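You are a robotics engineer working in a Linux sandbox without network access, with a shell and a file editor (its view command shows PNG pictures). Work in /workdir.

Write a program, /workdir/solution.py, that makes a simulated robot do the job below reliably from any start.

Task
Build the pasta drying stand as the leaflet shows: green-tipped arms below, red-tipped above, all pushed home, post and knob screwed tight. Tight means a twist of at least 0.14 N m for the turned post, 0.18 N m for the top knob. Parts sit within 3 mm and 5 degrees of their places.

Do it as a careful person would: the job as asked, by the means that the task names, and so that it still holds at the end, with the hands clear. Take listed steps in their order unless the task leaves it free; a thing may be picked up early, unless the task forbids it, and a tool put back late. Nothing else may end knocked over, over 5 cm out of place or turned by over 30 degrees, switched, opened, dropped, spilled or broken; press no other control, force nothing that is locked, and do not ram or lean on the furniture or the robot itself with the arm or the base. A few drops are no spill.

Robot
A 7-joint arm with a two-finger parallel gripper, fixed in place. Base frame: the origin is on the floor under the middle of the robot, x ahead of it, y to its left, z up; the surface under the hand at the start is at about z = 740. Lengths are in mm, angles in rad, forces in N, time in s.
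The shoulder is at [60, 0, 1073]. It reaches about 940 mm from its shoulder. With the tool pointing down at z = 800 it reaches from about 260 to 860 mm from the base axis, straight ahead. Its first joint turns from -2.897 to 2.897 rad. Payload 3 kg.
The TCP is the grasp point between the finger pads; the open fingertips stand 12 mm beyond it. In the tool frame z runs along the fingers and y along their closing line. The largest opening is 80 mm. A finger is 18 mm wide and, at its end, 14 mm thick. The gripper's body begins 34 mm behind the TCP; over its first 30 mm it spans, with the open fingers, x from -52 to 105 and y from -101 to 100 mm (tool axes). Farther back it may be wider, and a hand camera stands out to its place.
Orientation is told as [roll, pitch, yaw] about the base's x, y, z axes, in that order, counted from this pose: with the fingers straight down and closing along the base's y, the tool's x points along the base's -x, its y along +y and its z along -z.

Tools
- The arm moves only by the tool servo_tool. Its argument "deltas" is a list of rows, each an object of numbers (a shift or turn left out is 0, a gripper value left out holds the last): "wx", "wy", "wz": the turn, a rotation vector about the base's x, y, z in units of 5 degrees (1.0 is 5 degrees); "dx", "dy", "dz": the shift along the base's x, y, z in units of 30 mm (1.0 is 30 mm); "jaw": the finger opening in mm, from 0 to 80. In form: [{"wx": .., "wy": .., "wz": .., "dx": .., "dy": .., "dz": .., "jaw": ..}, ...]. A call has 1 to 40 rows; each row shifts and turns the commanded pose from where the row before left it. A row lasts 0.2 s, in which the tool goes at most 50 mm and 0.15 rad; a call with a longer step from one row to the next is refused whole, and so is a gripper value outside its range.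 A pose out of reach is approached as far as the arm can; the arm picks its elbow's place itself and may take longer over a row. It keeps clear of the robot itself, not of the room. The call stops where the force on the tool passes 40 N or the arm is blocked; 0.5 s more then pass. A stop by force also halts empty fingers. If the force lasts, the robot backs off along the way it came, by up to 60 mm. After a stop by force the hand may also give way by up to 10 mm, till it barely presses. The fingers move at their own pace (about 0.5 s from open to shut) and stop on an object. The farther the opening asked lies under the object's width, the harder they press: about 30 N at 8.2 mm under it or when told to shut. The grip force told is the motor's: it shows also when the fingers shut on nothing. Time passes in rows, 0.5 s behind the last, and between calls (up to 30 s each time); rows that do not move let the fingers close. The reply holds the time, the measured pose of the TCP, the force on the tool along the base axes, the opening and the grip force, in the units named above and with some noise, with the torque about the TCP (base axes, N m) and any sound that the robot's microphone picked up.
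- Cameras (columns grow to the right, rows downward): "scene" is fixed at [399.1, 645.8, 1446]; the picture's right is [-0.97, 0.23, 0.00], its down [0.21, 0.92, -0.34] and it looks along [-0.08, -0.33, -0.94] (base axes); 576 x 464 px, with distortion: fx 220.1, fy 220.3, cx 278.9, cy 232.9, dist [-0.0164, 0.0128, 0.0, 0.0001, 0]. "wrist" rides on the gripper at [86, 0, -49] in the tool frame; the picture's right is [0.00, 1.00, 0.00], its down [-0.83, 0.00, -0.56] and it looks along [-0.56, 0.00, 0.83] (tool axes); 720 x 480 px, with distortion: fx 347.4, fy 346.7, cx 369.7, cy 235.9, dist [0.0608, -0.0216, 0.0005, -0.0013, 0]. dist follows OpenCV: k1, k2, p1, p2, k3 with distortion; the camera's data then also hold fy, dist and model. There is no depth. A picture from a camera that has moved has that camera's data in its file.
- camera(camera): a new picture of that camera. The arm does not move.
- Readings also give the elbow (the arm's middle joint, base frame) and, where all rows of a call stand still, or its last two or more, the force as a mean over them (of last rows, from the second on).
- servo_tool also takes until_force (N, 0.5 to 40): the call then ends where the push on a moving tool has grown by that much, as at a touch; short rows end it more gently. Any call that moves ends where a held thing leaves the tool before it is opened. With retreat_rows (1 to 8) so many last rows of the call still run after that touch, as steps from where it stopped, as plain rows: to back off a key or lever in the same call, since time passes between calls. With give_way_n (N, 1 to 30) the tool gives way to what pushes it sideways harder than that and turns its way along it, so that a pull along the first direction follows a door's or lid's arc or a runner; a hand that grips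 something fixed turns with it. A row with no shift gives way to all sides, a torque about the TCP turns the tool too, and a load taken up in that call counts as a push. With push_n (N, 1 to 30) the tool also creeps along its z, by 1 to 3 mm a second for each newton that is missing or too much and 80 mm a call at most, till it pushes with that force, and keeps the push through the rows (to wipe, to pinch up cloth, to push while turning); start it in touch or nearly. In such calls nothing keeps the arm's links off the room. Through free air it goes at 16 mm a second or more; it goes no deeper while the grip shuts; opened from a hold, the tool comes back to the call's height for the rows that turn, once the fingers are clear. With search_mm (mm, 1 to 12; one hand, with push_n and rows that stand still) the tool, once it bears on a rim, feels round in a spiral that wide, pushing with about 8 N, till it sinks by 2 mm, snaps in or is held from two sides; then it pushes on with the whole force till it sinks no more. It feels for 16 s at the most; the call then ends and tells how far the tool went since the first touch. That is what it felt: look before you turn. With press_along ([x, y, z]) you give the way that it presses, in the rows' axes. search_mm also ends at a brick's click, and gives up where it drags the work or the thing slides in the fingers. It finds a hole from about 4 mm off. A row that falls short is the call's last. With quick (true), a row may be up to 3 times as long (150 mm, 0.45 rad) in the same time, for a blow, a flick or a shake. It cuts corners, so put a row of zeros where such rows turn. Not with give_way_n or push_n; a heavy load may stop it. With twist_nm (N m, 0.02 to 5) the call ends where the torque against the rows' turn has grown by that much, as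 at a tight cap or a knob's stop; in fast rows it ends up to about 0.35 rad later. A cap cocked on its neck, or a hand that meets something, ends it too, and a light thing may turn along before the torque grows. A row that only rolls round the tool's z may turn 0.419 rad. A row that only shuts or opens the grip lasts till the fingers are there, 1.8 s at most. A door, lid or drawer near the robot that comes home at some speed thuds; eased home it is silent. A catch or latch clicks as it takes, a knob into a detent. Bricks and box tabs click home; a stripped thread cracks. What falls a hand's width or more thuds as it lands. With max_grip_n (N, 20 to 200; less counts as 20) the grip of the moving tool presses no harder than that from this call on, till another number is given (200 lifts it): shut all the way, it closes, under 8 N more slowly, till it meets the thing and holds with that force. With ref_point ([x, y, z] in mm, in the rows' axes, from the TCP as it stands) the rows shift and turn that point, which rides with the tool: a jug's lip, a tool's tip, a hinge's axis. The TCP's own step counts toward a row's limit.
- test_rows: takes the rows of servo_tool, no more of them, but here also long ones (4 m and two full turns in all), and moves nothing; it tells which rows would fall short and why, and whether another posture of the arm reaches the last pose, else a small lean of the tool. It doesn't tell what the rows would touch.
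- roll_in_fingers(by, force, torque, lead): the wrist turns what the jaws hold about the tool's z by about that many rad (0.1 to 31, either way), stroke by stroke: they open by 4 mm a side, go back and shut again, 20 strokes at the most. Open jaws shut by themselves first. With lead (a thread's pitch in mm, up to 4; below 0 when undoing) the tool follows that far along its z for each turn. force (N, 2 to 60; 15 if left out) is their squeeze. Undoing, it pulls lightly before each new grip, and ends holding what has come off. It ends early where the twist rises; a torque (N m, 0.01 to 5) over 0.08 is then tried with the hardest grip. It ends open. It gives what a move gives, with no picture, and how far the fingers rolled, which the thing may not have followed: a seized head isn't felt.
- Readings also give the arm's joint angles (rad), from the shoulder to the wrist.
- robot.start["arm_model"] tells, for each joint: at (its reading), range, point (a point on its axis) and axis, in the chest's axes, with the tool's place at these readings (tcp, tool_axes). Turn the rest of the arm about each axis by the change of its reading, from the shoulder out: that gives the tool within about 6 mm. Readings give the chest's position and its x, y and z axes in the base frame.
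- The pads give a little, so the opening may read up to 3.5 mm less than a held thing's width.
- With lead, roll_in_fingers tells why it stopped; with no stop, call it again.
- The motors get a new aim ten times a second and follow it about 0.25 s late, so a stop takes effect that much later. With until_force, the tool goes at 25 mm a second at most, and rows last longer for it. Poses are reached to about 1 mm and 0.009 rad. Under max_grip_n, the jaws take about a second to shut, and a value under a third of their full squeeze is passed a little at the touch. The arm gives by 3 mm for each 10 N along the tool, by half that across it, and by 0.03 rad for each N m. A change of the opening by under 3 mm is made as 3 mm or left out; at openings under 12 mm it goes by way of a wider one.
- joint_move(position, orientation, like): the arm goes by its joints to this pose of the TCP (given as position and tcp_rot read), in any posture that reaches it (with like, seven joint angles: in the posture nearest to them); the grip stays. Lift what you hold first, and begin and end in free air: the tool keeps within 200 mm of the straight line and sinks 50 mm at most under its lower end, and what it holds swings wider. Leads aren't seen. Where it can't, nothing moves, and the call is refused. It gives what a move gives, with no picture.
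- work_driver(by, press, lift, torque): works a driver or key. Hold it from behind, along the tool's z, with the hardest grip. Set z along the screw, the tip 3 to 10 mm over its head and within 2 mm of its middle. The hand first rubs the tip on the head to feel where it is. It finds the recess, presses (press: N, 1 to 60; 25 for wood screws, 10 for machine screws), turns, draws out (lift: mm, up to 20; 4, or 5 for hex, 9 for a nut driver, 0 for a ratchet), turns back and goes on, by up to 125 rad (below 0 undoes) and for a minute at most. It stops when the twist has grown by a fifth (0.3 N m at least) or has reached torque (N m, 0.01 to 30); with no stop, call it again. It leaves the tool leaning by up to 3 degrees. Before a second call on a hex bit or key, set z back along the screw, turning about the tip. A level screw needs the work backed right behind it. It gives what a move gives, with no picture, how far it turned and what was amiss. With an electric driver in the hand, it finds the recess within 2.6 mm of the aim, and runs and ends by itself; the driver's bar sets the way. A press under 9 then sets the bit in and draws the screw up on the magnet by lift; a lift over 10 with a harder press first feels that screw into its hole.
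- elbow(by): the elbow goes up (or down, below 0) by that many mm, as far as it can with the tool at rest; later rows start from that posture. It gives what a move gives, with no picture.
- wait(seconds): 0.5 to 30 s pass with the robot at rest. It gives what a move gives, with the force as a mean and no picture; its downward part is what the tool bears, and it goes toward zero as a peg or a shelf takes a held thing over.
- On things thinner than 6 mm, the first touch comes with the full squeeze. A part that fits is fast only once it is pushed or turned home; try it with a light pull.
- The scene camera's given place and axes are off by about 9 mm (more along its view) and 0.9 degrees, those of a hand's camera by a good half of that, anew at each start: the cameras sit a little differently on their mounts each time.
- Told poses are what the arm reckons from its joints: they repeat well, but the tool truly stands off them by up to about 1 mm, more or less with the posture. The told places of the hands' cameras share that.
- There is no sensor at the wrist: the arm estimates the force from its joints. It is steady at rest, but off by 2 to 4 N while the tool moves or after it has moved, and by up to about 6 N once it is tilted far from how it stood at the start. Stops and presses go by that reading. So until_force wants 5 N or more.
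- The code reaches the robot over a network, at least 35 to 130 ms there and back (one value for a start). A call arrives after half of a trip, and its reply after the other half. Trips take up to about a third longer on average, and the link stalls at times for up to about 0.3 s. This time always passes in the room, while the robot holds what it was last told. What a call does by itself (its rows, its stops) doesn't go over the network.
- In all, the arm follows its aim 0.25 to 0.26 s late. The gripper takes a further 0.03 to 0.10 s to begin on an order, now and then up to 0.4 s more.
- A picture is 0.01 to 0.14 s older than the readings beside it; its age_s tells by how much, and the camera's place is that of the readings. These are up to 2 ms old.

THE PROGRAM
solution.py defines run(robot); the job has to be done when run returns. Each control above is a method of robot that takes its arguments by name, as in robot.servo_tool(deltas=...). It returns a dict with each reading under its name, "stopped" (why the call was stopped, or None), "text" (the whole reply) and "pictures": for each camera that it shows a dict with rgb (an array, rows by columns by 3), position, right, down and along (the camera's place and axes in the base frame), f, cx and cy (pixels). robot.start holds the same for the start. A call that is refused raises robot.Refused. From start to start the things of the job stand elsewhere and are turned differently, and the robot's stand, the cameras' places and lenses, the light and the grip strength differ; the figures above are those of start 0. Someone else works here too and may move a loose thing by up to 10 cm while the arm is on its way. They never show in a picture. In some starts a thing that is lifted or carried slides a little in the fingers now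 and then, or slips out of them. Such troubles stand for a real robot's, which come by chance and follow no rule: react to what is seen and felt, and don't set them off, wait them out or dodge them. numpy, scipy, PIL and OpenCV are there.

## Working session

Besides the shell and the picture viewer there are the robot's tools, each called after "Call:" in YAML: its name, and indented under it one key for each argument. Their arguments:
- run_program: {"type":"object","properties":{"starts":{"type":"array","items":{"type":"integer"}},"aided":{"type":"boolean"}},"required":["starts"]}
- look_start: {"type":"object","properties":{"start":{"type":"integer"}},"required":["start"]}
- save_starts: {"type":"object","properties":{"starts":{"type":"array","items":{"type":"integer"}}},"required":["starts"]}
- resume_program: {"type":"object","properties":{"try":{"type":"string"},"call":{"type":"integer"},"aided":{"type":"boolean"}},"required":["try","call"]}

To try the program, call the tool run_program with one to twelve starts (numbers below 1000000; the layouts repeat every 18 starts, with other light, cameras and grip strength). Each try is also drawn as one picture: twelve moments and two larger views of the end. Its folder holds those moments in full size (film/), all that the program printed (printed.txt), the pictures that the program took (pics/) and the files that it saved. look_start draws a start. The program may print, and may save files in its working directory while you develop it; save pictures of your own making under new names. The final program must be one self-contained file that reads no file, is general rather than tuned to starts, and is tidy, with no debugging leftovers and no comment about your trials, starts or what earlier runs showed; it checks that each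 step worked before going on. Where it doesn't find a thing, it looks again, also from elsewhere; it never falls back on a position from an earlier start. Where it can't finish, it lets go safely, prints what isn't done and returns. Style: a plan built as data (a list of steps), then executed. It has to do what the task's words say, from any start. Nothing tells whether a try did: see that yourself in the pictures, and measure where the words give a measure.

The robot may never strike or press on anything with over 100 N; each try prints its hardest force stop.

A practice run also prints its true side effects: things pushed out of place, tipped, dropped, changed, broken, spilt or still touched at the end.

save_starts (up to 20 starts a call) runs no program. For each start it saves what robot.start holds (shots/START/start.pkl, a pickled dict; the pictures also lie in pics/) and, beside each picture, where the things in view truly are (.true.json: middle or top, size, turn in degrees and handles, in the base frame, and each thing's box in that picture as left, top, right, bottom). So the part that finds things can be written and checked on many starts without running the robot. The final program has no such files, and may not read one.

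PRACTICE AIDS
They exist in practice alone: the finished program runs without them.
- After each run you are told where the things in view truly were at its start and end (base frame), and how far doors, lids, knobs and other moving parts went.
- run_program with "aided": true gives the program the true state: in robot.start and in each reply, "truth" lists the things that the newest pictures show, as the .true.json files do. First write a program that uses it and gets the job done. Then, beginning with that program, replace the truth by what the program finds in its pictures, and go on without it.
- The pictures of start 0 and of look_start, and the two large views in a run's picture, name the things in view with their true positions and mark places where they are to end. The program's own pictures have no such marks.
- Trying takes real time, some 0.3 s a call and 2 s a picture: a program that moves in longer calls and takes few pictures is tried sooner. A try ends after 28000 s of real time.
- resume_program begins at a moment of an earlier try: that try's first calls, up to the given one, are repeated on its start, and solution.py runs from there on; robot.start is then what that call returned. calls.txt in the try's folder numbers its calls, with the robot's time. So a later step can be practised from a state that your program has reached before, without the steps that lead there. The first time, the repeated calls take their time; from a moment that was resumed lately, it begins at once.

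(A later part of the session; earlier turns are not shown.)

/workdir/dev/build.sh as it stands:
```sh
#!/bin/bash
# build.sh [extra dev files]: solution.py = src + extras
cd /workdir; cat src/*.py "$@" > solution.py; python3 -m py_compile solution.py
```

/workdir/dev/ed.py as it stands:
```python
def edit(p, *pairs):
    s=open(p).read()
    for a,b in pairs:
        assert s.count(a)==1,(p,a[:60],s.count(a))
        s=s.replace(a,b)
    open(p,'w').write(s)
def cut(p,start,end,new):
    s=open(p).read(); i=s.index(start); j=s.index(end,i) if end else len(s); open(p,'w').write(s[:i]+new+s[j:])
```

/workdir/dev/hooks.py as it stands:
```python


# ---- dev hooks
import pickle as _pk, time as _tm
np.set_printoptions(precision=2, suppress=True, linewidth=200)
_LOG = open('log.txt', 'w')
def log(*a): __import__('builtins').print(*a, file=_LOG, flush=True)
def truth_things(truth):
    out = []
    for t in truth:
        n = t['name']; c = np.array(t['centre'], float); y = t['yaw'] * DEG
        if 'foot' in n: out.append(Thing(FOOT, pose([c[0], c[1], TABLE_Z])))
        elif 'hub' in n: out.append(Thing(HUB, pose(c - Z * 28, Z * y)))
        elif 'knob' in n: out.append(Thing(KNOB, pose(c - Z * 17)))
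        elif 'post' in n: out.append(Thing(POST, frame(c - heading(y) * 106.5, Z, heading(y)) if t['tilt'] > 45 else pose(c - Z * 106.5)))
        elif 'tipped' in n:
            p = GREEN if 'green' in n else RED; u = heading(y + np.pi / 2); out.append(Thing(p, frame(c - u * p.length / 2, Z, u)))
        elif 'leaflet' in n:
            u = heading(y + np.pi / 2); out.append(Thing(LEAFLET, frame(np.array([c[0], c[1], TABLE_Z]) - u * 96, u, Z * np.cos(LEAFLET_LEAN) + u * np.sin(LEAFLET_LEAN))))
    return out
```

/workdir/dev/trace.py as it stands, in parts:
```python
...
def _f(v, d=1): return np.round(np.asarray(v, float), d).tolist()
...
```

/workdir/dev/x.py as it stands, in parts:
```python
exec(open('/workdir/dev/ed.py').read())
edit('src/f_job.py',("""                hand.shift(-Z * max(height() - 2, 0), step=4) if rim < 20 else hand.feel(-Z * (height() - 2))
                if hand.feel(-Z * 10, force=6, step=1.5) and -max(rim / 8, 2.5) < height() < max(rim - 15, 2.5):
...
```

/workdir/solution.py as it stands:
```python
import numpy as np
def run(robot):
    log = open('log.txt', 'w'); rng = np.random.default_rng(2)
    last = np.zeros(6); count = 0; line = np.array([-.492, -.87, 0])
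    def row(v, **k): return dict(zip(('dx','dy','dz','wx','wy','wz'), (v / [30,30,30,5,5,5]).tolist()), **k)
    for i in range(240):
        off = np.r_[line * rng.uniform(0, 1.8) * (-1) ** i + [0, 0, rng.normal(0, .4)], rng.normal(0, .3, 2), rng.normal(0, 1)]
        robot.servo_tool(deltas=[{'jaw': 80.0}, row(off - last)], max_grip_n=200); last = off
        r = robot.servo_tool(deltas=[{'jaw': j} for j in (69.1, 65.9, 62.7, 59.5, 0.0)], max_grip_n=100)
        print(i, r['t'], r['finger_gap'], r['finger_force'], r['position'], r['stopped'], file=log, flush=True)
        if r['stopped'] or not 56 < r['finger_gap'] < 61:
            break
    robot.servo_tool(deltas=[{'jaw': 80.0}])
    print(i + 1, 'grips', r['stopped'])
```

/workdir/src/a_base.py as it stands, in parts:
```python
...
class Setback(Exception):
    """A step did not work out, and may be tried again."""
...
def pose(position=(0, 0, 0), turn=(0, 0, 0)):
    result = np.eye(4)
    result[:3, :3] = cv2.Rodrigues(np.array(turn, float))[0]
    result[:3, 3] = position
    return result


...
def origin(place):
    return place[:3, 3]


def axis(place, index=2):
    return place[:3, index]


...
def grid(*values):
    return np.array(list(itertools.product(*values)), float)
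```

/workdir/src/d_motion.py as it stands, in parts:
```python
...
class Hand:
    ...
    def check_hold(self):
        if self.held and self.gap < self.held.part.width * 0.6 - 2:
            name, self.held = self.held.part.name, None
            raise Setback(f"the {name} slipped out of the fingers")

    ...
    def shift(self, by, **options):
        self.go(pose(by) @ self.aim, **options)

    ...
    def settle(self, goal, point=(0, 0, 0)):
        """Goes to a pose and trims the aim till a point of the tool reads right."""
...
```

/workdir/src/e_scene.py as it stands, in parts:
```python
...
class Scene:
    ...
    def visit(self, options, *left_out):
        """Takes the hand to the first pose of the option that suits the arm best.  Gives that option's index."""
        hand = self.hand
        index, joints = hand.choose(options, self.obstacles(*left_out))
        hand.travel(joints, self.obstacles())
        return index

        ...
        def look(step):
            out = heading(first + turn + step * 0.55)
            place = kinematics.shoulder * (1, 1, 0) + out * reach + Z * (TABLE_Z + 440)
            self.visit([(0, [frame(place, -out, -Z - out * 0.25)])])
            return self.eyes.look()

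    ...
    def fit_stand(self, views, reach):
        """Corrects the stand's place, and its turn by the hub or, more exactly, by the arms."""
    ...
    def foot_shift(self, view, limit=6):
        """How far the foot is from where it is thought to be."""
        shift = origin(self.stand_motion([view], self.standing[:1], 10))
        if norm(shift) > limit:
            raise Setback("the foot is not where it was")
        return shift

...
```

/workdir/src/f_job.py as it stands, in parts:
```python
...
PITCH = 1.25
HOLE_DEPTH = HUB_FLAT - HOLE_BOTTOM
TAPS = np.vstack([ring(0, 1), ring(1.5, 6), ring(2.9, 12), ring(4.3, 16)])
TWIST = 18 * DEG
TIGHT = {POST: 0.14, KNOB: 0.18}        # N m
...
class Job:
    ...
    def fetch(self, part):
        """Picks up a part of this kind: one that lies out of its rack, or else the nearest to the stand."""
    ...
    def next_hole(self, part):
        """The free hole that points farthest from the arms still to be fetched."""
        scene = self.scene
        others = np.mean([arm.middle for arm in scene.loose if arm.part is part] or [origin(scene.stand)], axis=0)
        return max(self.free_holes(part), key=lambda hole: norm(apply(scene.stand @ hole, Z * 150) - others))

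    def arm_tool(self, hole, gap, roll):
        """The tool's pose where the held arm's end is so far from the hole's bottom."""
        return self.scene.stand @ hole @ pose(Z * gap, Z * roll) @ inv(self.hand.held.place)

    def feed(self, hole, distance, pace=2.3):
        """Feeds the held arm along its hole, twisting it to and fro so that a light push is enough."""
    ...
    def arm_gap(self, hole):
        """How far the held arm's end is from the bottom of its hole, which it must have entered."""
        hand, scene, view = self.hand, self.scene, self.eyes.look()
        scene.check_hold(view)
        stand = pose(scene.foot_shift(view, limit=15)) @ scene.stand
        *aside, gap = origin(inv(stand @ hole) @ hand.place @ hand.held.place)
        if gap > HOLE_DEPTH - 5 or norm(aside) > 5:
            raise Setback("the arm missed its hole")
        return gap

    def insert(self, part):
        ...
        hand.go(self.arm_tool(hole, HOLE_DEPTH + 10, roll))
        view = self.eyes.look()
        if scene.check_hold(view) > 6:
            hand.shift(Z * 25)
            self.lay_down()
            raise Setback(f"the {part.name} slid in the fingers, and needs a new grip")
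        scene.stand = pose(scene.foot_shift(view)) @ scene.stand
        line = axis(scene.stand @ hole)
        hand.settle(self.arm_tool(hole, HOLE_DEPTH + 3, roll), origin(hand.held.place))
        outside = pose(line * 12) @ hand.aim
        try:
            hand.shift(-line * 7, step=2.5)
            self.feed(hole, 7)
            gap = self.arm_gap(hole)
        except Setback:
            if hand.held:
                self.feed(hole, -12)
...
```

```bash
cd /workdir && sed -n 112,205p runs/039_start110/log.txt | cut -c1-190
```

```text
   hold #397 {'gr': 0.99, 'wo': 0.71} end [-78.5, 0.0, 3.1] seen [-79.0, 0.3, 4.9] pitch 0.0 err [-0.5, 0.1, -1.9] yaw 0.1 tilt 89.9/90 gap 10.4 44.5
   foot #397 {'br': 0.98} shift [0.2, -0.1] err [-0.6, 0.9, 0.0] tilt 0.0/0 F [-0.8, 0.3, -0.2]
   arm_gap 11.2
   stand 1 {'gr': 0.64, 'wo': 0.69} [296.0, 543.8] err [-1.0, 0.8, 0.0] yaw -0.3 tilt 0.0/0
   gauge #404 {'gr': 1.0, 'wo': 0.98} gap -1.0 err [-0.4, 0.4, -1.3] yaw 0.7 tilt 90.9/90 true gap -0.3 z 921.0 foot -46.0 post-foot -10 knob-post -130 hub 35.0
== push red-tipped arm 1 home #404 t 922.6
   hover #408 red-t [-82.0, -0.0, 0.0] lean [0.0, 0.0, -1.0] open 26 cost 0
   locate #409 red-t {'re': 0.94, 'wo': 0.95} moved [0.6, 1.0, 0.0] err [-0.7, 1.3, 0.0] yaw 0.0 tilt 90.0/90
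   hold #414 {'re': 0.89, 'wo': 0.98} end [-81.9, 0.0, -0.3] seen [-81.6, -0.1, -0.2] pitch 0.0 err [0.2, 2.2, -0.0] yaw 0.3 tilt 90.0/90 gap 10.8 45.1
   hold #421 {'re': 0.89, 'wo': 0.31} end [-81.9, 0.0, -0.3] seen [-82.8, -0.2, 5.7] pitch 2.9 err [-0.6, 0.5, -0.4] yaw -0.0 tilt 87.1/86 gap 10.7 44.8
   foot #421 {'br': 1.0} shift [-0.0, 0.2] err [-1.0, 1.0, 0.0] tilt 0.0/0 F [4.7, -2.7, 0.9]
   hold #425 {'re': 0.79, 'wo': 0.5} end [-82.8, 0.0, 5.7] seen [-82.5, 0.3, 6.0] pitch 0.0 err [-0.3, 0.6, -0.7] yaw -0.2 tilt 89.9/90 gap 10.7 45.1
   foot #425 {'br': 1.0} shift [0.3, -0.3] err [-0.7, 0.7, 0.0] tilt 0.0/0 F [0.1, 0.1, 0.9]
   arm_gap 10.6
   stand 1 {'gr': 0.62, 're': 0.72, 'wo': 0.91} [296.1, 544.1] err [-0.9, 1.1, 0.0] yaw -0.8 tilt 0.0/0
   gauge #432 {'re': 1.0, 'wo': 0.7} gap -1.2 err [0.7, 1.1, -1.5] yaw -0.5 tilt 93.1/92 true gap 0.2 z 943.0 foot -46.0 post-foot -10 knob-post -130 hub 35.0
== push red-tipped arm 2 home #432 t 982.0
   hover #434 red-t [-82.0, 0.0, 0.0] lean [0.0, 0.0, -1.0] open 26 cost 0
   locate #435 red-t {'re': 0.94, 'wo': 0.95} moved [0.4, 0.8, 0.0] err [-0.0, 1.5, 0.0] yaw 0.1 tilt 90.0/90
   hold #443 {'re': 0.9, 'wo': 0.96} end [-81.8, -0.0, 0.0] seen [-81.4, -0.2, 0.1] pitch -0.0 err [0.4, 2.0, -0.4] yaw 0.2 tilt 90.0/90 gap 10.8 45.2
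   hold #451 {'re': 0.85, 'wo': 0.76} end [-81.8, -0.0, 0.0] seen [-82.5, -0.5, 0.1] pitch -0.0 err [-1.0, 0.1, -0.4] yaw -0.0 tilt 89.9/88 gap 10.8 45.0
   foot #451 {'br': 0.82} shift [0.1, 0.1] err [-0.7, 1.1, 0.0] tilt 0.0/0 F [2.7, -2.6, -1.6]
   hold #460 {'re': 0.83, 'wo': 0.6} end [-81.8, 0.0, 0.0] seen [-82.7, -0.3, 0.7] pitch 0.0 err [-0.8, 0.4, -0.7] yaw -0.5 tilt 89.9/89 gap 10.8 45.3
   foot #460 {'br': 0.79} shift [-0.7, -3.2] err [-1.4, -1.0, -3.0] tilt 0.0/2 F [4.2, 6.0, 0.6]
   x arm_gap #460 {'br': 0.79}
!! #463 Setback in 'push red-tipped arm 2 home': the arm missed its hole
   sweep [(75, 0.42), (107, 0.35), (44, 0.56), (12, 0.37)]
   stand 3 {'gr': 0.64, 're': 0.35, 'wo': 0.71} [297.1, 543.3] err [0.1, 0.3, 0.0] yaw -0.3 tilt 0.0/0
   inspect [2.4, 3.9, 3.6] foot -47.0 post-foot -9 knob-post -131 hub 34.0
   survey: foot [0.1, 0.3, 0.0]; red- [-0.9, -0.1, 0.0] yaw 0.1; red- [-1.1, 0.4, 0.0] yaw 0.1 leaflet [495.0, 633.0, 740.0] 45.0 true [564.0, 700.0, 873.0]
   hold #484 {'re': 0.84, 'wo': 0.77} end [-81.8, 0.0, 0.0] seen [-82.1, 0.0, 5.0] pitch 2.4 err [-1.3, 0.4, -1.2] yaw -0.2 tilt 87.7/87 gap 10.7 45.0
   foot #484 {'br': 0.83} shift [-0.1, 0.2] err [0.0, 1.5, 0.0] tilt 0.0/0 F [3.1, -2.6, -0.7]
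   hold #489 {'re': 0.81, 'wo': 0.7} end [-82.1, 0.0, 5.0] seen [-82.4, -0.1, 5.5] pitch 0.0 err [-0.8, 0.6, -1.7] yaw 0.0 tilt 90.0/90 gap 10.7 44.7
   foot #489 {'br': 0.79} shift [0.1, 0.1] err [0.1, 1.5, 0.0] tilt 0.0/0 F [0.6, -1.1, 0.5]
   arm_gap 10.7
   stand 1 {'gr': 0.71, 're': 0.47, 'wo': 0.78} [298.0, 543.6] err [0.0, 0.6, 0.0] yaw -0.8 tilt 0.0/0
   gauge #496 {'re': 1.0, 'wo': 0.81} gap -1.8 err [-0.7, -0.7, -1.8] yaw 0.5 tilt 93.3/92 true gap -0.4 z 943.0 foot -47.0 post-foot -10 knob-post -130 hub 34.0
== push red-tipped arm 3 home #496 t 1093.8
   hover #497 red-t [-82.0, 0.0, 0.0] lean [0.0, 0.0, -1.0] open 26 cost 0
   locate #498 red-t {'re': 0.92, 'wo': 0.95} moved [0.7, 1.1, 0.0] err [-0.1, 1.0, 0.0] yaw 0.1 tilt 90.0/90
   hold #504 {'re': 0.87, 'wo': 1.0} end [-82.3, 0.0, -0.3] seen [-82.1, -0.1, -0.2] pitch -0.0 err [-0.3, 1.8, -0.2] yaw 0.5 tilt 89.9/90 gap 10.8 44.9
   hold #511 {'re': 0.81, 'wo': 0.69} end [-82.3, 0.0, -0.3] seen [-83.3, -0.4, 1.0] pitch 0.0 err [-0.5, 1.2, 0.5] yaw 0.1 tilt 90.0/89 gap 10.8 45.0
   foot #511 {'br': 1.0} shift [-0.4, 0.1] err [-0.4, 0.7, 0.0] tilt 0.0/0 F [2.5, -2.7, 0.5]
   hold #515 {'re': 0.86, 'wo': 0.58} end [-82.3, 0.0, -0.3] seen [-82.8, 0.3, 1.3] pitch -0.0 err [-0.4, 1.1, -0.4] yaw 0.5 tilt 90.2/90 gap 10.8 44.9
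   foot #515 {'br': 0.8} shift [0.5, 3.7] err [0.1, 3.4, -3.0] tilt 0.0/2 F [-1.3, -7.3, 1.4]
   x arm_gap #515 {'br': 0.8}
!! #518 Setback in 'push red-tipped arm 3 home': the arm missed its hole
   sweep [(66, 0.55), (98, 0.33), (35, 0.46), (3, 0.35)]
   stand 3 {'gr': 0.65, 're': 0.26, 'wo': 0.7} [297.1, 543.9] err [-0.9, 0.9, 0.0] yaw -0.4 tilt 0.0/0
   inspect [2.5, 3.8, 3.6] foot -48.0 post-foot -9 knob-post -131 hub 33.0
   survey: foot [-0.9, 0.9, 0.0]; red- [-1.1, 0.4, 0.0] yaw 0.1 leaflet [495.0, 633.0, 740.0] 45.0 true [564.0, 700.0, 873.0]
   hold #537 {'re': 0.78, 'wo': 0.75} end [-82.3, 0.0, -0.3] seen [-83.2, -0.2, 2.2] pitch -0.0 err [-0.0, 1.1, -0.3] yaw -0.4 tilt 90.0/89 gap 10.6 44.7
   foot #537 {'br': 1.0} shift [-0.2, 0.0] err [-1.1, 1.0, 0.0] tilt 0.0/0 F [0.1, -1.9, 0.6]
   hold #541 {'re': 0.82, 'wo': 0.69} end [-82.3, 0.0, 2.2] seen [-83.1, 0.1, 2.5] pitch 0.0 err [-0.4, 1.1, -0.4] yaw -0.2 tilt 90.1/90 gap 10.6 44.3
   foot #541 {'br': 1.0} shift [0.1, -0.1] err [-0.9, 0.9, 0.0] tilt 0.0/0 F [2.6, -0.4, 0.9]
   arm_gap 9.3
   stand 1 {'gr': 0.28, 're': 0.72, 'wo': 0.82} [297.1, 544.1] err [-0.9, 1.1, 0.0] yaw -0.1 tilt 0.0/0
   gauge #547 {'re': 1.0} gap -1.5 err [-0.8, 2.3, -1.7] yaw 0.0 tilt 93.3/92 true gap -0.4 z 943.0 foot -48.0 post-foot -9 knob-post -131 hub 33.0
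== push red-tipped arm 4 home #547 t 1189.1
   hover #548 red-t [-82.0, 0.0, 0.0] lean [0.0, 0.0, -1.0] open 26 cost 0
   locate #549 red-t {'re': 0.91, 'wo': 0.95} moved [0.7, 0.9, 0.0] err [-0.4, 1.3, 0.0] yaw 0.1 tilt 90.0/90
   hold #557 {'re': 0.79, 'wo': 0.98} end [-82.1, 0.0, 0.4] seen [-81.6, -0.1, 0.4] pitch -0.0 err [-0.3, 2.1, -0.1] yaw 0.2 tilt 89.9/90 gap 10.8 45.0
   hold #564 {'re': 0.79, 'wo': 0.62} end [-82.1, 0.0, 0.4] seen [-82.5, 0.1, 1.2] pitch 0.0 err [-0.1, 0.5, -0.7] yaw 0.3 tilt 90.0/90 gap 10.8 45.6
   foot #564 {'br': 0.97} shift [0.3, -0.6] err [-0.7, 0.6, 0.0] tilt 0.0/0 F [1.4, -2.2, 0.4]
   hold #572 {'re': 0.82, 'wo': 0.9} end [-82.1, 0.0, 0.4] seen [-83.0, -0.0, 2.3] pitch -0.0 err [-1.2, 1.2, 0.3] yaw -0.1 tilt 89.8/89 gap 10.6 44.6
   foot #572 {'br': 0.91} shift [-3.1, 0.7] err [-2.7, 1.3, -2.0] tilt 0.0/2 F [6.1, -3.4, 0.9]
   x arm_gap #572 {'br': 0.91}
!! #575 Setback in 'push red-tipped arm 4 home': the arm missed its hole
   sweep [(55, 0.62), (87, 0.33), (23, 0.36)]
   stand 3 {'gr': 0.65, 're': 0.18, 'wo': 0.65} [296.5, 543.6] err [-0.5, 0.6, 0.0] yaw -0.9 tilt 0.0/0
   inspect [2.3, 2.0, 3.9] foot -48.0 post-foot -10 knob-post -130 hub 33.0
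   survey: foot [-0.5, 0.6, 0.0] leaflet [495.0, 633.0, 740.0] 45.0 true [564.0, 700.0, 873.0]
   hold #592 {'re': 0.82, 'wo': 0.89} end [-82.1, 0.0, 0.4] seen [-82.7, -0.2, 2.2] pitch -0.0 err [-0.7, 0.7, -0.4] yaw 0.4 tilt 90.2/89 gap 10.6 44.6
   foot #592 {'br': 0.96} shift [0.2, -0.4] err [-0.3, 0.2, 0.0] tilt 0.0/0 F [2.6, -1.3, 0.2]
   hold #596 {'re': 0.82, 'wo': 0.94} end [-82.1, 0.0, 0.4] seen [-82.3, 0.1, 2.6] pitch -0.0 err [-0.4, 1.1, -0.8] yaw 0.3 tilt 90.0/90 gap 10.6 44.7
   foot #596 {'br': 0.92} shift [-3.0, -0.3] err [-2.3, 0.9, -2.0] tilt 0.0/2 F [7.9, -5.1, 0.6]
   x arm_gap #596 {'br': 0.92}
!! #599 Setback in 'push red-tipped arm 4 home': the arm missed its hole
     #604 servo_tool {'until_force': 8} p [618.9, 276.6, 765.7] F [0.3, -4.4, 0.8] T [0.38, -0.12, -0.17] gap 10.6 [] stopped in row 6: the force on the tool  []
   laid #606 [606.9, 264.4, 763.4]
   sweep [(75, 0.48), (107, 0.34), (44, 0.56), (12, 0.39)]
   stand 3 {'gr': 0.64, 're': 0.53, 'wo': 0.82} [295.9, 542.5] err [-0.1, 0.5, 0.0] yaw -0.6 tilt 0.0/0
   inspect [2.1, 1.4, 3.5] foot -49.0 post-foot -10 knob-post -130 hub 32.0
   survey: foot [-0.1, 0.5, 0.0]; red- [-0.7, 0.3, 0.0] yaw 0.3 leaflet [495.0, 633.0, 740.0] 45.0 true [564.0, 700.0, 873.0]
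   hover #622 red-t [-82.0, 0.0, 0.0] lean [0.0, 0.0, -1.0] open 26 cost 0
   locate #623 red-t {'re': 0.9, 'wo': 0.96} moved [0.5, 0.8, 0.0] err [-0.2, 1.0, 0.0] yaw 0.4 tilt 90.0/90
   hold #628 {'re': 0.75, 'wo': 0.97} end [-82.0, -0.0, -0.2] seen [-81.7, -0.2, 0.1] pitch 0.0 err [-0.2, 1.6, -0.4] yaw -0.3 tilt 90.0/90 gap 10.8 45.1
   hold #635 {'re': 0.83, 'wo': 0.78} end [-82.0, -0.0, -0.2] seen [-82.5, 0.0, 0.9] pitch 0.0 err [-0.3, 0.9, -1.1] yaw -0.2 tilt 90.0/90 gap 10.8 44.9
   foot #635 {'br': 0.97} shift [0.3, 0.0] err [0.2, 0.6, 0.0] tilt 0.0/0 F [0.4, -2.9, 0.1]
   hold #639 {'re': 0.79, 'wo': 0.78} end [-82.0, 0.0, -0.2] seen [-82.4, 0.1, 0.9] pitch -0.0 err [-0.4, 1.0, -0.8] yaw 0.7 tilt 90.0/90 gap 10.8 45.0
   foot #639 {'br': 0.98} shift [-0.1, -0.2] err [0.0, 0.3, 0.0] tilt 0.0/0 F [2.9, -1.9, 0.4]
   arm_gap 10.9
   stand 1 {'gr': 0.71, 're': 0.21, 'wo': 0.73} [296.5, 542.3] err [0.5, 0.3, 0.0] yaw -0.6 tilt 0.0/0
   gauge #646 {'re': 0.99} gap -2.1 err [-1.5, 0.4, -1.9] yaw 0.1 tilt 93.4/92 true gap -0.2 z 943.0 foot -49.0 post-foot -10 knob-post -130 hub 32.0
```

```bash
cd /workdir && cp -r src bak/src_044 && cat > dev/capture.py <<'EOF'


RESUME = ('039_start110', 'push red-tipped arm 1 home')
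def _capture(self, part):
    hand, scene = self.hand, self.scene
    self.fetch(part)
    hole = self.next_hole(part)
    rolls = np.array([0, -8, 8]) * DEG
    strokes = grid((HOLE_DEPTH, 0), (-TWIST, TWIST))
    options = [(abs(roll) * 20, [pose(Z * 25) @ self.arm_tool(hole, HOLE_DEPTH + 15, roll)]
                + [self.arm_tool(hole, gap, roll + twist) for gap, twist in strokes]) for roll in rolls]
    roll = rolls[scene.visit(options)]
    for up, side in ((0, 0), (1, 0), (2, 0), (3, 0), (-1, 0), (1, 1.3), (1, -1.3), (0, 1.3), (0, -1.3), (1, 2), (1, -2), (4, 0), (-2, 0), (0, 0), (1, 0)):
        hand.go(self.arm_tool(hole, HOLE_DEPTH + 10, roll))
        view = self.eyes.look()
        scene.check_hold(view)
        scene.fit_stand([view], 10) if False else None
        scene.stand = pose(scene.foot_shift(view, limit=15)) @ scene.stand
        line = axis(scene.stand @ hole)
        hand.settle(pose(Z * up + np.cross(Z, line) * side) @ self.arm_tool(hole, HOLE_DEPTH + 3, roll), origin(hand.held.place))
        outside = pose(line * 12) @ hand.aim
        try:
            hand.shift(-line * 7, step=2.5)
            self.feed(hole, 7)
            log('CAP', up, side, 'in', round(self.arm_gap(hole), 1), 'F', _f(hand.force), 'end', _f(origin(hand.held.place)))
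        except Setback as e:
            log('CAP', up, side, 'MISS', 'F', _f(hand.force), 'end', _f(origin(hand.held.place)))
        self.feed(hole, -12)
        hand.go(outside)
    raise KeyboardInterrupt
def _go(self, part):
    try: _capture(self, part)
    except KeyboardInterrupt:
        globals()['ATTEMPTS'] = 0
        raise Setback('done')
Job.insert = _go
ATTEMPTS = 1
EOF
dev/build.sh dev/hooks.py dev/trace.py dev/capture.py; grep '^==' runs/039_start110/log.txt | tail -8; ls runs/039_start110; sed -n 400,408p runs/039_start110/calls.txt | cut -c1-150
```

```text
== push green-tipped arm 3 home #350 t 819.3
== push green-tipped arm 4 home #375 t 866.1
== push red-tipped arm 1 home #404 t 922.6
== push red-tipped arm 2 home #432 t 982.0
== push red-tipped arm 3 home #496 t 1093.8
== push red-tipped arm 4 home #547 t 1189.1
== check that the post and the knob are still tight #646 t 1364.2
== check that all the arms are still home #682 t 1412.8
calls.txt
film
film.png
log.txt
model.pkl
pics
printed.txt
solution.py
states.pkl
views.pkl
400 918.8 s servo_tool
401 920.0 s servo_tool
402 921.4 s joint_move
403 922.6 s servo_tool
404 922.7 s camera
405 925.2 s servo_tool
406 929.5 s joint_move
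407 933.7 s joint_move
408 936.2 s servo_tool
```

Call:
resume_program:
  try: "039_start110"
  call: 404
  aided: true

```text
start 110: the program ran to its end; ended at 1332 s after 188 calls; force stops 0; side effects: none; picture: runs/045_start110/film.png
truly, at the start (base frame, mm): marble foot middle [470.0, 500.0, 758.0], turned -43.0 degrees; arm hub middle [393.0, 333.0, 768.0], turned 11.0 degrees; long green-tipped arm middle [51.0, 819.0, 764.0], turned -45.0 degrees; long green-tipped arm middle [81.0, 789.0, 764.0], turned -45.0 degrees; long green-tipped arm middle [110.0, 759.0, 764.0], turned -45.0 degrees; long green-tipped arm middle [140.0, 730.0, 764.0], turned -45.0 degrees; short red-tipped arm middle [518.0, 352.0, 764.0], turned -45.0 degrees; short red-tipped arm middle [547.0, 322.0, 764.0], turned -45.0 degrees; short red-tipped arm middle [577.0, 293.0, 764.0], turned -45.0 degrees; short red-tipped arm middle [607.0, 263.0, 764.0], turned -45.0 degrees; turned post middle [280.0, 413.0, 758.0], turned 4.0 degrees; top knob middle [353.0, 601.0, 757.0], turned -153.0 degrees
truly, at the end (base frame, mm): marble foot middle [295.0, 543.0, 758.0], turned -46.0 degrees; arm hub middle [295.0, 544.0, 935.0], turned 35.0 degrees; long green-tipped arm middle [242.0, 620.0, 920.0], turned 35.0 degrees; long green-tipped arm middle [218.0, 491.0, 918.0], turned 124.0 degrees; long green-tipped arm middle [371.0, 596.0, 920.0], turned -56.0 degrees; long green-tipped arm middle [348.0, 466.0, 920.0], turned -146.0 degrees; short red-tipped arm middle [519.0, 353.0, 764.0], turned -45.0 degrees; short red-tipped arm middle [547.0, 322.0, 764.0], turned -45.0 degrees; short red-tipped arm middle [577.0, 293.0, 764.0], turned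 -45.0 degrees; short red-tipped arm middle [607.0, 263.0, 764.0], turned -45.0 degrees; turned post middle [295.0, 543.0, 869.0], turned -56.0 degrees; top knob middle [295.0, 543.0, 980.0], turned 174.0 degrees
Setback in 'push red-tipped arm 1 home': done
Not done: push red-tipped arm 1 home; push red-tipped arm 2 home; push red-tipped arm 3 home; push red-tipped arm 4 home; check that the post and the knob are still tight; check that all the arms are still home
```

```bash
cd /workdir && grep -E "CAP|hold" runs/045_start110/log.txt | cut -c1-170
```

```text
   hold #417 {'re': 0.86, 'wo': 0.98} end [-82.2, -0.0, -0.2] seen [-82.0, -0.5, 0.1] pitch 0.0 err [-0.2, 1.4, -0.4] yaw -0.1 tilt 89.9/90 gap 10.8 44.7
   hold #424 {'re': 0.89, 'wo': 0.38} end [-82.2, -0.0, -0.2] seen [-83.0, -0.1, 5.1] pitch 2.6 err [0.1, 0.4, -0.7] yaw 0.1 tilt 87.2/86 gap 10.7 45.0
   hold #433 {'re': 0.84, 'wo': 0.15} end [-83.0, 0.0, 5.1] seen [-83.1, 0.0, 5.4] pitch -0.0 err [-0.1, 0.6, -0.6] yaw -0.1 tilt 90.2/89 gap 10.7 45.4
CAP 0 0 in 10.2 F [3.0, -3.1, 0.8] end [-83.0, 0.0, 5.1]
   hold #438 {'re': 0.82, 'wo': 0.37} end [-83.0, 0.0, 5.1] seen [-83.1, 0.1, 5.4] pitch 0.0 err [-0.1, -0.0, -0.4] yaw -0.1 tilt 89.9/89 gap 10.7 44.7
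   hold #447 {'re': 0.85, 'wo': 0.21} end [-83.0, 0.0, 5.1] seen [-83.2, -0.2, 5.4] pitch 0.0 err [0.1, 0.4, -0.6] yaw -0.2 tilt 90.2/89 gap 10.7 45.3
CAP 1 0 in 11.0 F [1.7, -1.0, 0.4] end [-83.0, 0.0, 5.1]
   hold #452 {'re': 0.8, 'wo': 0.39} end [-83.0, 0.0, 5.1] seen [-83.2, 0.1, 5.4] pitch 0.0 err [-0.1, 0.5, 0.0] yaw -0.1 tilt 90.1/89 gap 10.7 44.7
   hold #457 {'re': 0.81, 'wo': 0.43} end [-83.0, 0.0, 5.1] seen [-83.4, -0.3, 5.3] pitch -0.0 err [0.0, 0.8, 0.3] yaw -0.4 tilt 90.2/89 gap 10.7 44.9
CAP 2 0 in 10.8 F [1.8, -2.3, 1.3] end [-83.0, 0.0, 5.1]
   hold #462 {'re': 0.8, 'wo': 0.38} end [-83.0, 0.0, 5.1] seen [-83.5, -0.2, 5.4] pitch 0.0 err [0.1, -0.1, 0.1] yaw -0.3 tilt 90.3/89 gap 10.7 44.6
   hold #468 {'re': 0.8, 'wo': 0.4} end [-83.0, 0.0, 5.1] seen [-83.7, -0.7, 5.2] pitch 0.0 err [0.6, -0.1, 0.7] yaw -0.2 tilt 90.2/88 gap 10.7 45.1
CAP 3 0 in 10.7 F [1.9, -2.1, -1.2] end [-83.0, 0.0, 5.1]
   hold #473 {'re': 0.8, 'wo': 0.59} end [-83.0, 0.0, 5.1] seen [-83.9, -0.6, 5.4] pitch 0.0 err [0.2, -0.2, 0.3] yaw -0.3 tilt 90.2/88 gap 10.7 44.9
   hold #480 {'re': 0.81, 'wo': 0.18} end [-83.0, 0.0, 5.1] seen [-82.8, 0.3, 5.6] pitch 0.0 err [-0.7, 0.3, -0.4] yaw 0.4 tilt 90.6/90 gap 10.7 45.0
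CAP -1 0 in 16.0 F [-4.3, 0.3, 1.4] end [-83.0, 0.0, 5.1]
   hold #485 {'re': 0.81, 'wo': 0.46} end [-83.0, 0.0, 5.1] seen [-82.3, 0.5, 5.4] pitch -0.0 err [-1.3, 0.4, -0.4] yaw 0.4 tilt 90.5/91 gap 10.7 44.5
   hold #491 {'re': 0.85, 'wo': 0.07} end [-83.0, 0.0, 5.1] seen [-82.7, -0.4, 5.5] pitch 0.0 err [-0.3, 0.2, -0.4] yaw -0.8 tilt 90.6/90 gap 10.7 45.5
CAP 1 1.3 in 11.0 F [2.5, -0.3, 0.6] end [-83.0, 0.0, 5.1]
   hold #496 {'re': 0.86, 'wo': 0.19} end [-83.0, 0.0, 5.1] seen [-82.8, 0.2, 5.8] pitch -0.0 err [-0.6, 0.4, -0.6] yaw 0.1 tilt 90.3/90 gap 10.6 45.4
   hold #501 {'re': 0.84, 'wo': 0.25} end [-83.0, 0.0, 5.1] seen [-82.8, -0.3, 5.9] pitch -0.0 err [-0.7, 0.1, -0.7] yaw 0.6 tilt 90.5/90 gap 10.6 45.2
CAP 1 -1.3 in 12.1 F [2.1, -5.3, 1.0] end [-83.0, 0.0, 5.1]
   hold #506 {'re': 0.84, 'wo': 0.34} end [-83.0, 0.0, 5.1] seen [-82.9, -0.1, 6.1] pitch 0.0 err [-0.4, 0.8, -0.8] yaw -0.2 tilt 90.4/90 gap 10.6 45.2
   hold #511 {'re': 0.83, 'wo': 0.19} end [-83.0, 0.0, 5.1] seen [-82.2, -0.3, 6.2] pitch -0.0 err [-1.3, -0.0, -1.2] yaw -0.1 tilt 90.8/91 gap 10.6 45.1
CAP 0 1.3 in 12.4 F [3.0, 0.9, -0.8] end [-83.0, 0.0, 5.1]
   hold #516 {'re': 0.84, 'wo': 0.31} end [-83.0, 0.0, 5.1] seen [-82.3, 0.3, 6.5] pitch 0.0 err [-0.9, 0.4, -0.6] yaw 0.0 tilt 90.8/91 gap 10.6 45.4
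   hold #521 {'re': 0.87, 'wo': 0.36} end [-83.0, 0.0, 5.1] seen [-82.4, 0.1, 6.8] pitch -0.0 err [-1.0, 0.4, -1.8] yaw 0.6 tilt 90.7/92 gap 10.6 45.3
CAP 0 -1.3 in 12.2 F [1.3, -3.9, 0.6] end [-83.0, 0.0, 5.1]
   hold #526 {'re': 0.9, 'wo': 0.25} end [-83.0, 0.0, 5.1] seen [-82.4, 0.2, 7.0] pitch 0.0 err [-0.7, 0.6, -1.4] yaw 0.1 tilt 90.7/92 gap 10.6 45.4
   hold #531 {'re': 0.83, 'wo': 0.65} end [-83.0, 0.0, 5.1] seen [-82.5, 0.6, 6.8] pitch -0.0 err [-1.1, 0.5, -1.1] yaw 0.6 tilt 90.8/91 gap 10.6 45.2
CAP 1 2 in 11.8 F [3.2, 1.3, 2.3] end [-83.0, 0.0, 5.1]
   hold #536 {'re': 0.81, 'wo': 0.53} end [-83.0, 0.0, 5.1] seen [-82.6, 0.3, 7.1] pitch 0.0 err [-0.5, 0.7, -1.1] yaw -0.1 tilt 90.7/91 gap 10.6 44.7
   hold #541 {'re': 0.84, 'wo': 0.44} end [-83.0, 0.0, 5.1] seen [-82.7, -0.0, 7.5] pitch 0.0 err [-0.9, 0.8, -1.1] yaw 0.9 tilt 90.8/91 gap 10.6 45.2
CAP 1 -2 in 11.6 F [-0.3, -4.3, -1.2] end [-83.0, 0.0, 7.5]
   hold #546 {'re': 0.86, 'wo': 0.69} end [-83.0, 0.0, 7.5] seen [-82.5, 0.2, 7.2] pitch -0.0 err [-0.6, 0.6, -1.0] yaw -0.1 tilt 90.9/91 gap 10.6 45.2
   hold #551 {'re': 0.86, 'wo': 0.48} end [-83.0, 0.0, 7.5] seen [-83.0, -0.1, 1.8] pitch -3.8 err [0.0, 1.0, -1.2] yaw -0.1 tilt 94.7/94 gap 10.6 45.0
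CAP 4 0 MISS F [-4.5, -0.7, 2.0] end [-83.0, 0.0, 1.8]
   hold #556 {'re': 0.96, 'wo': 0.51} end [-83.0, 0.0, 1.8] seen [-82.5, 0.2, 2.0] pitch 0.0 err [-0.6, 0.9, -1.0] yaw 0.0 tilt 91.2/91 gap 10.6 44.6
   hold #561 {'re': 0.86, 'wo': 0.33} end [-83.0, 0.0, 1.8] seen [-82.2, 0.0, 2.0] pitch 0.0 err [-0.7, 0.8, -1.3] yaw 0.1 tilt 90.8/92 gap 10.6 45.0
CAP -2 0 in 11.0 F [1.2, -2.0, 0.4] end [-83.0, 0.0, 1.8]
   hold #566 {'re': 0.86, 'wo': 0.52} end [-83.0, 0.0, 1.8] seen [-82.3, 0.3, 2.3] pitch 0.0 err [-1.2, 0.2, -1.3] yaw 0.2 tilt 91.0/92 gap 10.6 44.9
   hold #571 {'re': 0.85, 'wo': 0.04} end [-83.0, 0.0, 1.8] seen [-82.5, 0.0, 2.0] pitch 0.0 err [-0.5, 0.5, -0.5] yaw 0.1 tilt 91.1/91 gap 10.6 44.9
CAP 0 0 in 11.1 F [0.3, -4.2, 0.5] end [-83.0, 0.0, 1.8]
   hold #576 {'re': 0.91, 'wo': 0.46} end [-83.0, 0.0, 1.8] seen [-82.5, 0.1, 2.1] pitch 0.0 err [-0.7, 0.6, -0.4] yaw -0.0 tilt 91.3/91 gap 10.6 45.3
   hold #581 {'re': 0.85, 'wo': 0.35} end [-83.0, 0.0, 1.8] seen [-82.8, 0.1, 2.0] pitch -0.0 err [-0.8, 0.4, -0.4] yaw 0.1 tilt 91.5/90 gap 10.6 45.1
CAP 1 0 in 10.2 F [1.2, -0.7, 1.4] end [-83.0, 0.0, 1.8]
```

```bash
cd /workdir && python3 - <<'EOF'
exec(open('dev/ed.py').read())
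edit('src/f_job.py',
 ("HOLE_DEPTH = HUB_FLAT - HOLE_BOTTOM\n", "HOLE_DEPTH = HUB_FLAT - HOLE_BOTTOM\nAIM_HIGH = 1.0      # a held arm droops, and a push on the hub's face rocks the hole upward\n"),
 ("if gap > HOLE_DEPTH - 5 or", "if gap > HOLE_DEPTH - 6.5 or"),
 ("hand.settle(self.arm_tool(hole, HOLE_DEPTH + 3, roll), origin(hand.held.place))", "hand.settle(pose(Z * AIM_HIGH) @ self.arm_tool(hole, HOLE_DEPTH + 3, roll), origin(hand.held.place))"))
EOF
dev/build.sh dev/hooks.py dev/trace.py && awk 'length>120' src/*.py | wc -l; grep -n "AIM_HIGH" src/f_job.py
```

```text
0
10:AIM_HIGH = 1.0      # a held arm droops, and a push on the hub's face rocks the hole upward
376:        hand.settle(pose(Z * AIM_HIGH) @ self.arm_tool(hole, HOLE_DEPTH + 3, roll), origin(hand.held.place))
```

Call:
run_program:
  starts: [300,301,302,303,304,305]

```text
start 300: the program ran to its end; ended at 1193 s after 583 calls; force stops 0; side effects: none; picture: runs/046_start300/film.png
truly, at the start (base frame, mm): marble foot middle [275.0, 316.0, 758.0], turned 118.0 degrees; arm hub middle [535.0, 494.0, 768.0], turned 31.0 degrees; long green-tipped arm middle [51.0, 748.0, 764.0], turned -45.0 degrees; long green-tipped arm middle [81.0, 718.0, 764.0], turned -45.0 degrees; long green-tipped arm middle [110.0, 689.0, 764.0], turned -45.0 degrees; long green-tipped arm middle [140.0, 659.0, 764.0], turned -45.0 degrees; short red-tipped arm middle [518.0, 281.0, 764.0], turned -45.0 degrees; short red-tipped arm middle [547.0, 252.0, 764.0], turned -45.0 degrees; short red-tipped arm middle [577.0, 222.0, 764.0], turned -45.0 degrees; short red-tipped arm middle [607.0, 192.0, 764.0], turned -45.0 degrees; turned post middle [95.0, 452.0, 758.0], turned 147.0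 degrees; top knob middle [467.0, 361.0, 757.0], turned 38.0 degrees
truly, at the end (base frame, mm): marble foot middle [266.0, 432.0, 758.0], turned 113.0 degrees; arm hub middle [266.0, 432.0, 935.0], turned 37.0 degrees; long green-tipped arm middle [211.0, 507.0, 919.0], turned 36.0 degrees; long green-tipped arm middle [341.0, 487.0, 918.0], turned -54.0 degrees; long green-tipped arm middle [191.0, 377.0, 919.0], turned 126.0 degrees; long green-tipped arm middle [320.0, 357.0, 921.0], turned -145.0 degrees; short red-tipped arm middle [194.0, 443.0, 943.0], turned 81.0 degrees; short red-tipped arm middle [277.0, 505.0, 943.0], turned -9.0 degrees; short red-tipped arm middle [255.0, 360.0, 943.0], turned 172.0 degrees; short red-tipped arm middle [338.0, 421.0, 943.0], turned -98.0 degrees; turned post middle [266.0, 432.0, 869.0], turned -15.0 degrees; top knob middle [266.0, 432.0, 980.0], turned 36.0 degrees
The stand is built.

start 301: the program ran to its end; ended at 1187 s after 586 calls; force stops 0; side effects: none; picture: runs/046_start301/film.png
truly, at the start (base frame, mm): marble foot middle [320.0, 542.0, 758.0], turned -48.0 degrees; arm hub middle [235.0, 315.0, 768.0], turned 150.0 degrees; long green-tipped arm middle [-20.0, 819.0, 764.0], turned -45.0 degrees; long green-tipped arm middle [10.0, 789.0, 764.0], turned -45.0 degrees; long green-tipped arm middle [39.0, 759.0, 764.0], turned -45.0 degrees; long green-tipped arm middle [69.0, 730.0, 764.0], turned -45.0 degrees; short red-tipped arm middle [447.0, 352.0, 764.0], turned -45.0 degrees; short red-tipped arm middle [477.0, 323.0, 764.0], turned -45.0 degrees; short red-tipped arm middle [506.0, 293.0, 764.0], turned -45.0 degrees; short red-tipped arm middle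 [536.0, 263.0, 764.0], turned -45.0 degrees; turned post middle [140.0, 692.0, 758.0], turned -122.0 degrees; top knob middle [259.0, 677.0, 757.0], turned 106.0 degrees
truly, at the end (base frame, mm): marble foot middle [247.0, 567.0, 758.0], turned -66.0 degrees; arm hub middle [247.0, 567.0, 935.0], turned 178.0 degrees; long green-tipped arm middle [251.0, 660.0, 922.0], turned -3.0 degrees; long green-tipped arm middle [154.0, 571.0, 921.0], turned 87.0 degrees; long green-tipped arm middle [340.0, 563.0, 921.0], turned -93.0 degrees; long green-tipped arm middle [242.0, 475.0, 921.0], turned 177.0 degrees; short red-tipped arm middle [197.0, 620.0, 943.0], turned 43.0 degrees; short red-tipped arm middle [301.0, 616.0, 943.0], turned -48.0 degrees; short red-tipped arm middle [193.0, 518.0, 943.0], turned 132.0 degrees; short red-tipped arm middle [296.0, 513.0, 943.0], turned -138.0 degrees; turned post middle [247.0, 567.0, 869.0], turned -37.0 degrees; top knob middle [247.0, 567.0, 980.0], turned 95.0 degrees; leaflet middle [518.0, 718.0, 873.0], turned -50.0 degrees
The stand is built.

start 302: the program ran to its end; ended at 1169 s after 598 calls; force stops 0; side effects: none; picture: runs/046_start302/film.png
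truly, at the start (base frame, mm): marble foot middle [270.0, 331.0, 758.0], turned -144.0 degrees; arm hub middle [513.0, 407.0, 768.0], turned 26.0 degrees; long green-tipped arm middle [51.0, 748.0, 764.0], turned -45.0 degrees; long green-tipped arm middle [80.0, 718.0, 764.0], turned -45.0 degrees; long green-tipped arm middle [110.0, 689.0, 764.0], turned -45.0 degrees; long green-tipped arm middle [140.0, 659.0, 764.0], turned -45.0 degrees; short red-tipped arm middle [518.0, 282.0, 764.0], turned -45.0 degrees; short red-tipped arm middle [547.0, 252.0, 764.0], turned -45.0 degrees; short red-tipped arm middle [577.0, 222.0, 764.0], turned -45.0 degrees; short red-tipped arm middle [607.0, 192.0, 764.0], turned -45.0 degrees; turned post middle [436.0, 530.0, 758.0], turned -1.0 degrees; top knob middle [282.0, 601.0, 757.0], turned -110.0 degrees; leaflet middle [607.0, 672.0, 873.0], turned -42.0 degrees
truly, at the end (base frame, mm): marble foot middle [265.0, 435.0, 758.0], turned -154.0 degrees; arm hub middle [265.0, 436.0, 935.0], turned 42.0 degrees; long green-tipped arm middle [204.0, 505.0, 921.0], turned 41.0 degrees; long green-tipped arm middle [334.0, 498.0, 920.0], turned -48.0 degrees; long green-tipped arm middle [194.0, 376.0, 918.0], turned 130.0 degrees; long green-tipped arm middle [327.0, 366.0, 921.0], turned -138.0 degrees; short red-tipped arm middle [193.0, 441.0, 943.0], turned 85.0 degrees; short red-tipped arm middle [269.0, 508.0, 943.0], turned -3.0 degrees; short red-tipped arm middle [262.0, 363.0, 943.0], turned 178.0 degrees; short red-tipped arm middle [338.0, 432.0, 943.0], turned -93.0 degrees; turned post middle [265.0, 435.0, 869.0], turned 64.0 degrees; top knob middle [265.0, 435.0, 980.0], turned -132.0 degrees
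The stand is built.

start 303: the program ran to its end; ended at 1174 s after 613 calls; force stops 0; side effects: none; picture: runs/046_start303/film.png
truly, at the start (base frame, mm): marble foot middle [350.0, 525.0, 758.0], turned -115.0 degrees; arm hub middle [642.0, 180.0, 768.0], turned 5.0 degrees; long green-tipped arm middle [-20.0, 819.0, 764.0], turned -45.0 degrees; long green-tipped arm middle [10.0, 789.0, 764.0], turned -45.0 degrees; long green-tipped arm middle [39.0, 759.0, 764.0], turned -45.0 degrees; long green-tipped arm middle [69.0, 730.0, 764.0], turned -45.0 degrees; short red-tipped arm middle [447.0, 352.0, 764.0], turned -45.0 degrees; short red-tipped arm middle [477.0, 323.0, 764.0], turned -45.0 degrees; short red-tipped arm middle [506.0, 293.0, 764.0], turned -45.0 degrees; short red-tipped arm middle [536.0, 263.0, 764.0], turned -45.0 degrees; turned post middle [95.0, 545.0, 758.0], turned 56.0 degrees; top knob middle [493.0, 469.0, 757.0], turned 127.0 degrees
truly, at the end (base frame, mm): marble foot middle [249.0, 566.0, 758.0], turned -120.0 degrees; arm hub middle [249.0, 565.0, 935.0], turned -48.0 degrees; long green-tipped arm middle [187.0, 635.0, 921.0], turned 42.0 degrees; long green-tipped arm middle [180.0, 504.0, 921.0], turned 131.0 degrees; long green-tipped arm middle [319.0, 627.0, 921.0], turned -49.0 degrees; long green-tipped arm middle [311.0, 494.0, 921.0], turned -139.0 degrees; short red-tipped arm middle [253.0, 638.0, 943.0], turned -3.0 degrees; short red-tipped arm middle [177.0, 569.0, 943.0], turned 87.0 degrees; short red-tipped arm middle [246.0, 493.0, 943.0], turned 177.0 degrees; short red-tipped arm middle [322.0, 562.0, 943.0], turned -92.0 degrees; turned post middle [249.0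, 566.0, 869.0], turned 166.0 degrees; top knob middle [249.0, 566.0, 980.0], turned 108.0 degrees; leaflet middle [503.0, 723.0, 873.0], turned -40.0 degrees
Setback in 'slide the hub onto the pin': the hub slipped out of the fingers
The stand is built.

start 304: the program ran to its end; ended at 1131 s after 562 calls; force stops 0; side effects: none; picture: runs/046_start304/film.png
truly, at the start (base frame, mm): marble foot middle [466.0, 109.0, 758.0], turned -151.0 degrees; arm hub middle [626.0, -54.0, 768.0], turned 170.0 degrees; long green-tipped arm middle [565.0, 543.0, 764.0], turned -90.0 degrees; long green-tipped arm middle [565.0, 501.0, 764.0], turned -90.0 degrees; long green-tipped arm middle [565.0, 459.0, 764.0], turned -90.0 degrees; long green-tipped arm middle [565.0, 417.0, 764.0], turned -90.0 degrees; short red-tipped arm middle [565.0, -117.0, 764.0], turned -90.0 degrees; short red-tipped arm middle [565.0, -159.0, 764.0], turned -90.0 degrees; short red-tipped arm middle [565.0, -201.0, 764.0], turned -90.0 degrees; short red-tipped arm middle [565.0, -243.0, 764.0], turned -90.0 degrees; turned post middle [629.0, 56.0, 758.0], turned -135.0 degrees; top knob middle [606.0, 324.0, 757.0], turned 43.0 degrees
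truly, at the end (base frame, mm): marble foot middle [504.0, 167.0, 758.0], turned -153.0 degrees; arm hub middle [504.0, 167.0, 935.0], turned 179.0 degrees; long green-tipped arm middle [506.0, 260.0, 921.0], turned -1.0 degrees; long green-tipped arm middle [597.0, 165.0, 921.0], turned -91.0 degrees; long green-tipped arm middle [412.0, 170.0, 921.0], turned 88.0 degrees; long green-tipped arm middle [501.0, 75.0, 918.0], turned 178.0 degrees; short red-tipped arm middle [453.0, 219.0, 943.0], turned 44.0 degrees; short red-tipped arm middle [557.0, 217.0, 943.0], turned -46.0 degrees; short red-tipped arm middle [451.0, 117.0, 943.0], turned 133.0 degrees; short red-tipped arm middle [553.0, 114.0, 943.0], turned -138.0 degrees; turned post middle [504.0, 167.0, 869.0], turned 87.0 degrees; top knob middle [504.0, 167.0, 980.0], turned 17.0 degrees
The stand is built.

start 305: the program ran to its end; ended at 1322 s after 699 calls; force stops 0; side effects: none; picture: runs/046_start305/film.png
truly, at the start (base frame, mm): marble foot middle [288.0, 380.0, 758.0], turned -90.0 degrees; arm hub middle [575.0, 372.0, 768.0], turned -98.0 degrees; long green-tipped arm middle [86.0, 713.0, 764.0], turned -45.0 degrees; long green-tipped arm middle [116.0, 683.0, 764.0], turned -45.0 degrees; long green-tipped arm middle [146.0, 653.0, 764.0], turned -45.0 degrees; long green-tipped arm middle [175.0, 624.0, 764.0], turned -45.0 degrees; short red-tipped arm middle [553.0, 246.0, 764.0], turned -45.0 degrees; short red-tipped arm middle [583.0, 216.0, 764.0], turned -45.0 degrees; short red-tipped arm middle [612.0, 187.0, 764.0], turned -45.0 degrees; short red-tipped arm middle [642.0, 157.0, 764.0], turned -45.0 degrees; turned post middle [-9.0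, 748.0, 758.0], turned 76.0 degrees; top knob middle [326.0, 549.0, 757.0], turned -126.0 degrees
truly, at the end (base frame, mm): marble foot middle [309.0, 408.0, 758.0], turned -92.0 degrees; arm hub middle [309.0, 409.0, 935.0], turned -92.0 degrees; long green-tipped arm middle [312.0, 501.0, 921.0], turned -2.0 degrees; long green-tipped arm middle [216.0, 411.0, 921.0], turned 89.0 degrees; long green-tipped arm middle [401.0, 406.0, 919.0], turned 69.0 degrees; long green-tipped arm middle [306.0, 316.0, 921.0], turned 178.0 degrees; short red-tipped arm middle [555.0, 247.0, 764.0], turned -45.0 degrees; short red-tipped arm middle [583.0, 216.0, 764.0], turned -45.0 degrees; short red-tipped arm middle [612.0, 187.0, 764.0], turned -45.0 degrees; short red-tipped arm middle [642.0, 157.0, 764.0], turned -45.0 degrees; turned post middle [309.0, 408.0, 869.0], turned 88.0 degrees; top knob middle [309.0, 408.0, 980.0], turned -121.0 degrees
Setback in 'push green-tipped arm 2 home': the green-tipped arm slipped out of the fingers
Setback in 'push red-tipped arm 1 home': the place is out of reach
Setback in 'push red-tipped arm 1 home': the place is out of reach
Setback in 'push red-tipped arm 1 home': the place is out of reach
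Setback in 'push red-tipped arm 1 home': the place is out of reach
Setback in 'push red-tipped arm 1 home': the place is out of reach
Setback in 'push red-tipped arm 1 home': the place is out of reach
Setback in 'push red-tipped arm 1 home': the place is out of reach
Setback in 'push red-tipped arm 1 home': the place is out of reach
Setback in 'push red-tipped arm 1 home': the place is out of reach
Not done: push red-tipped arm 1 home; push red-tipped arm 2 home; push red-tipped arm 3 home; push red-tipped arm 4 home; check that the post and the knob are still tight; check that all the arms are still home
```

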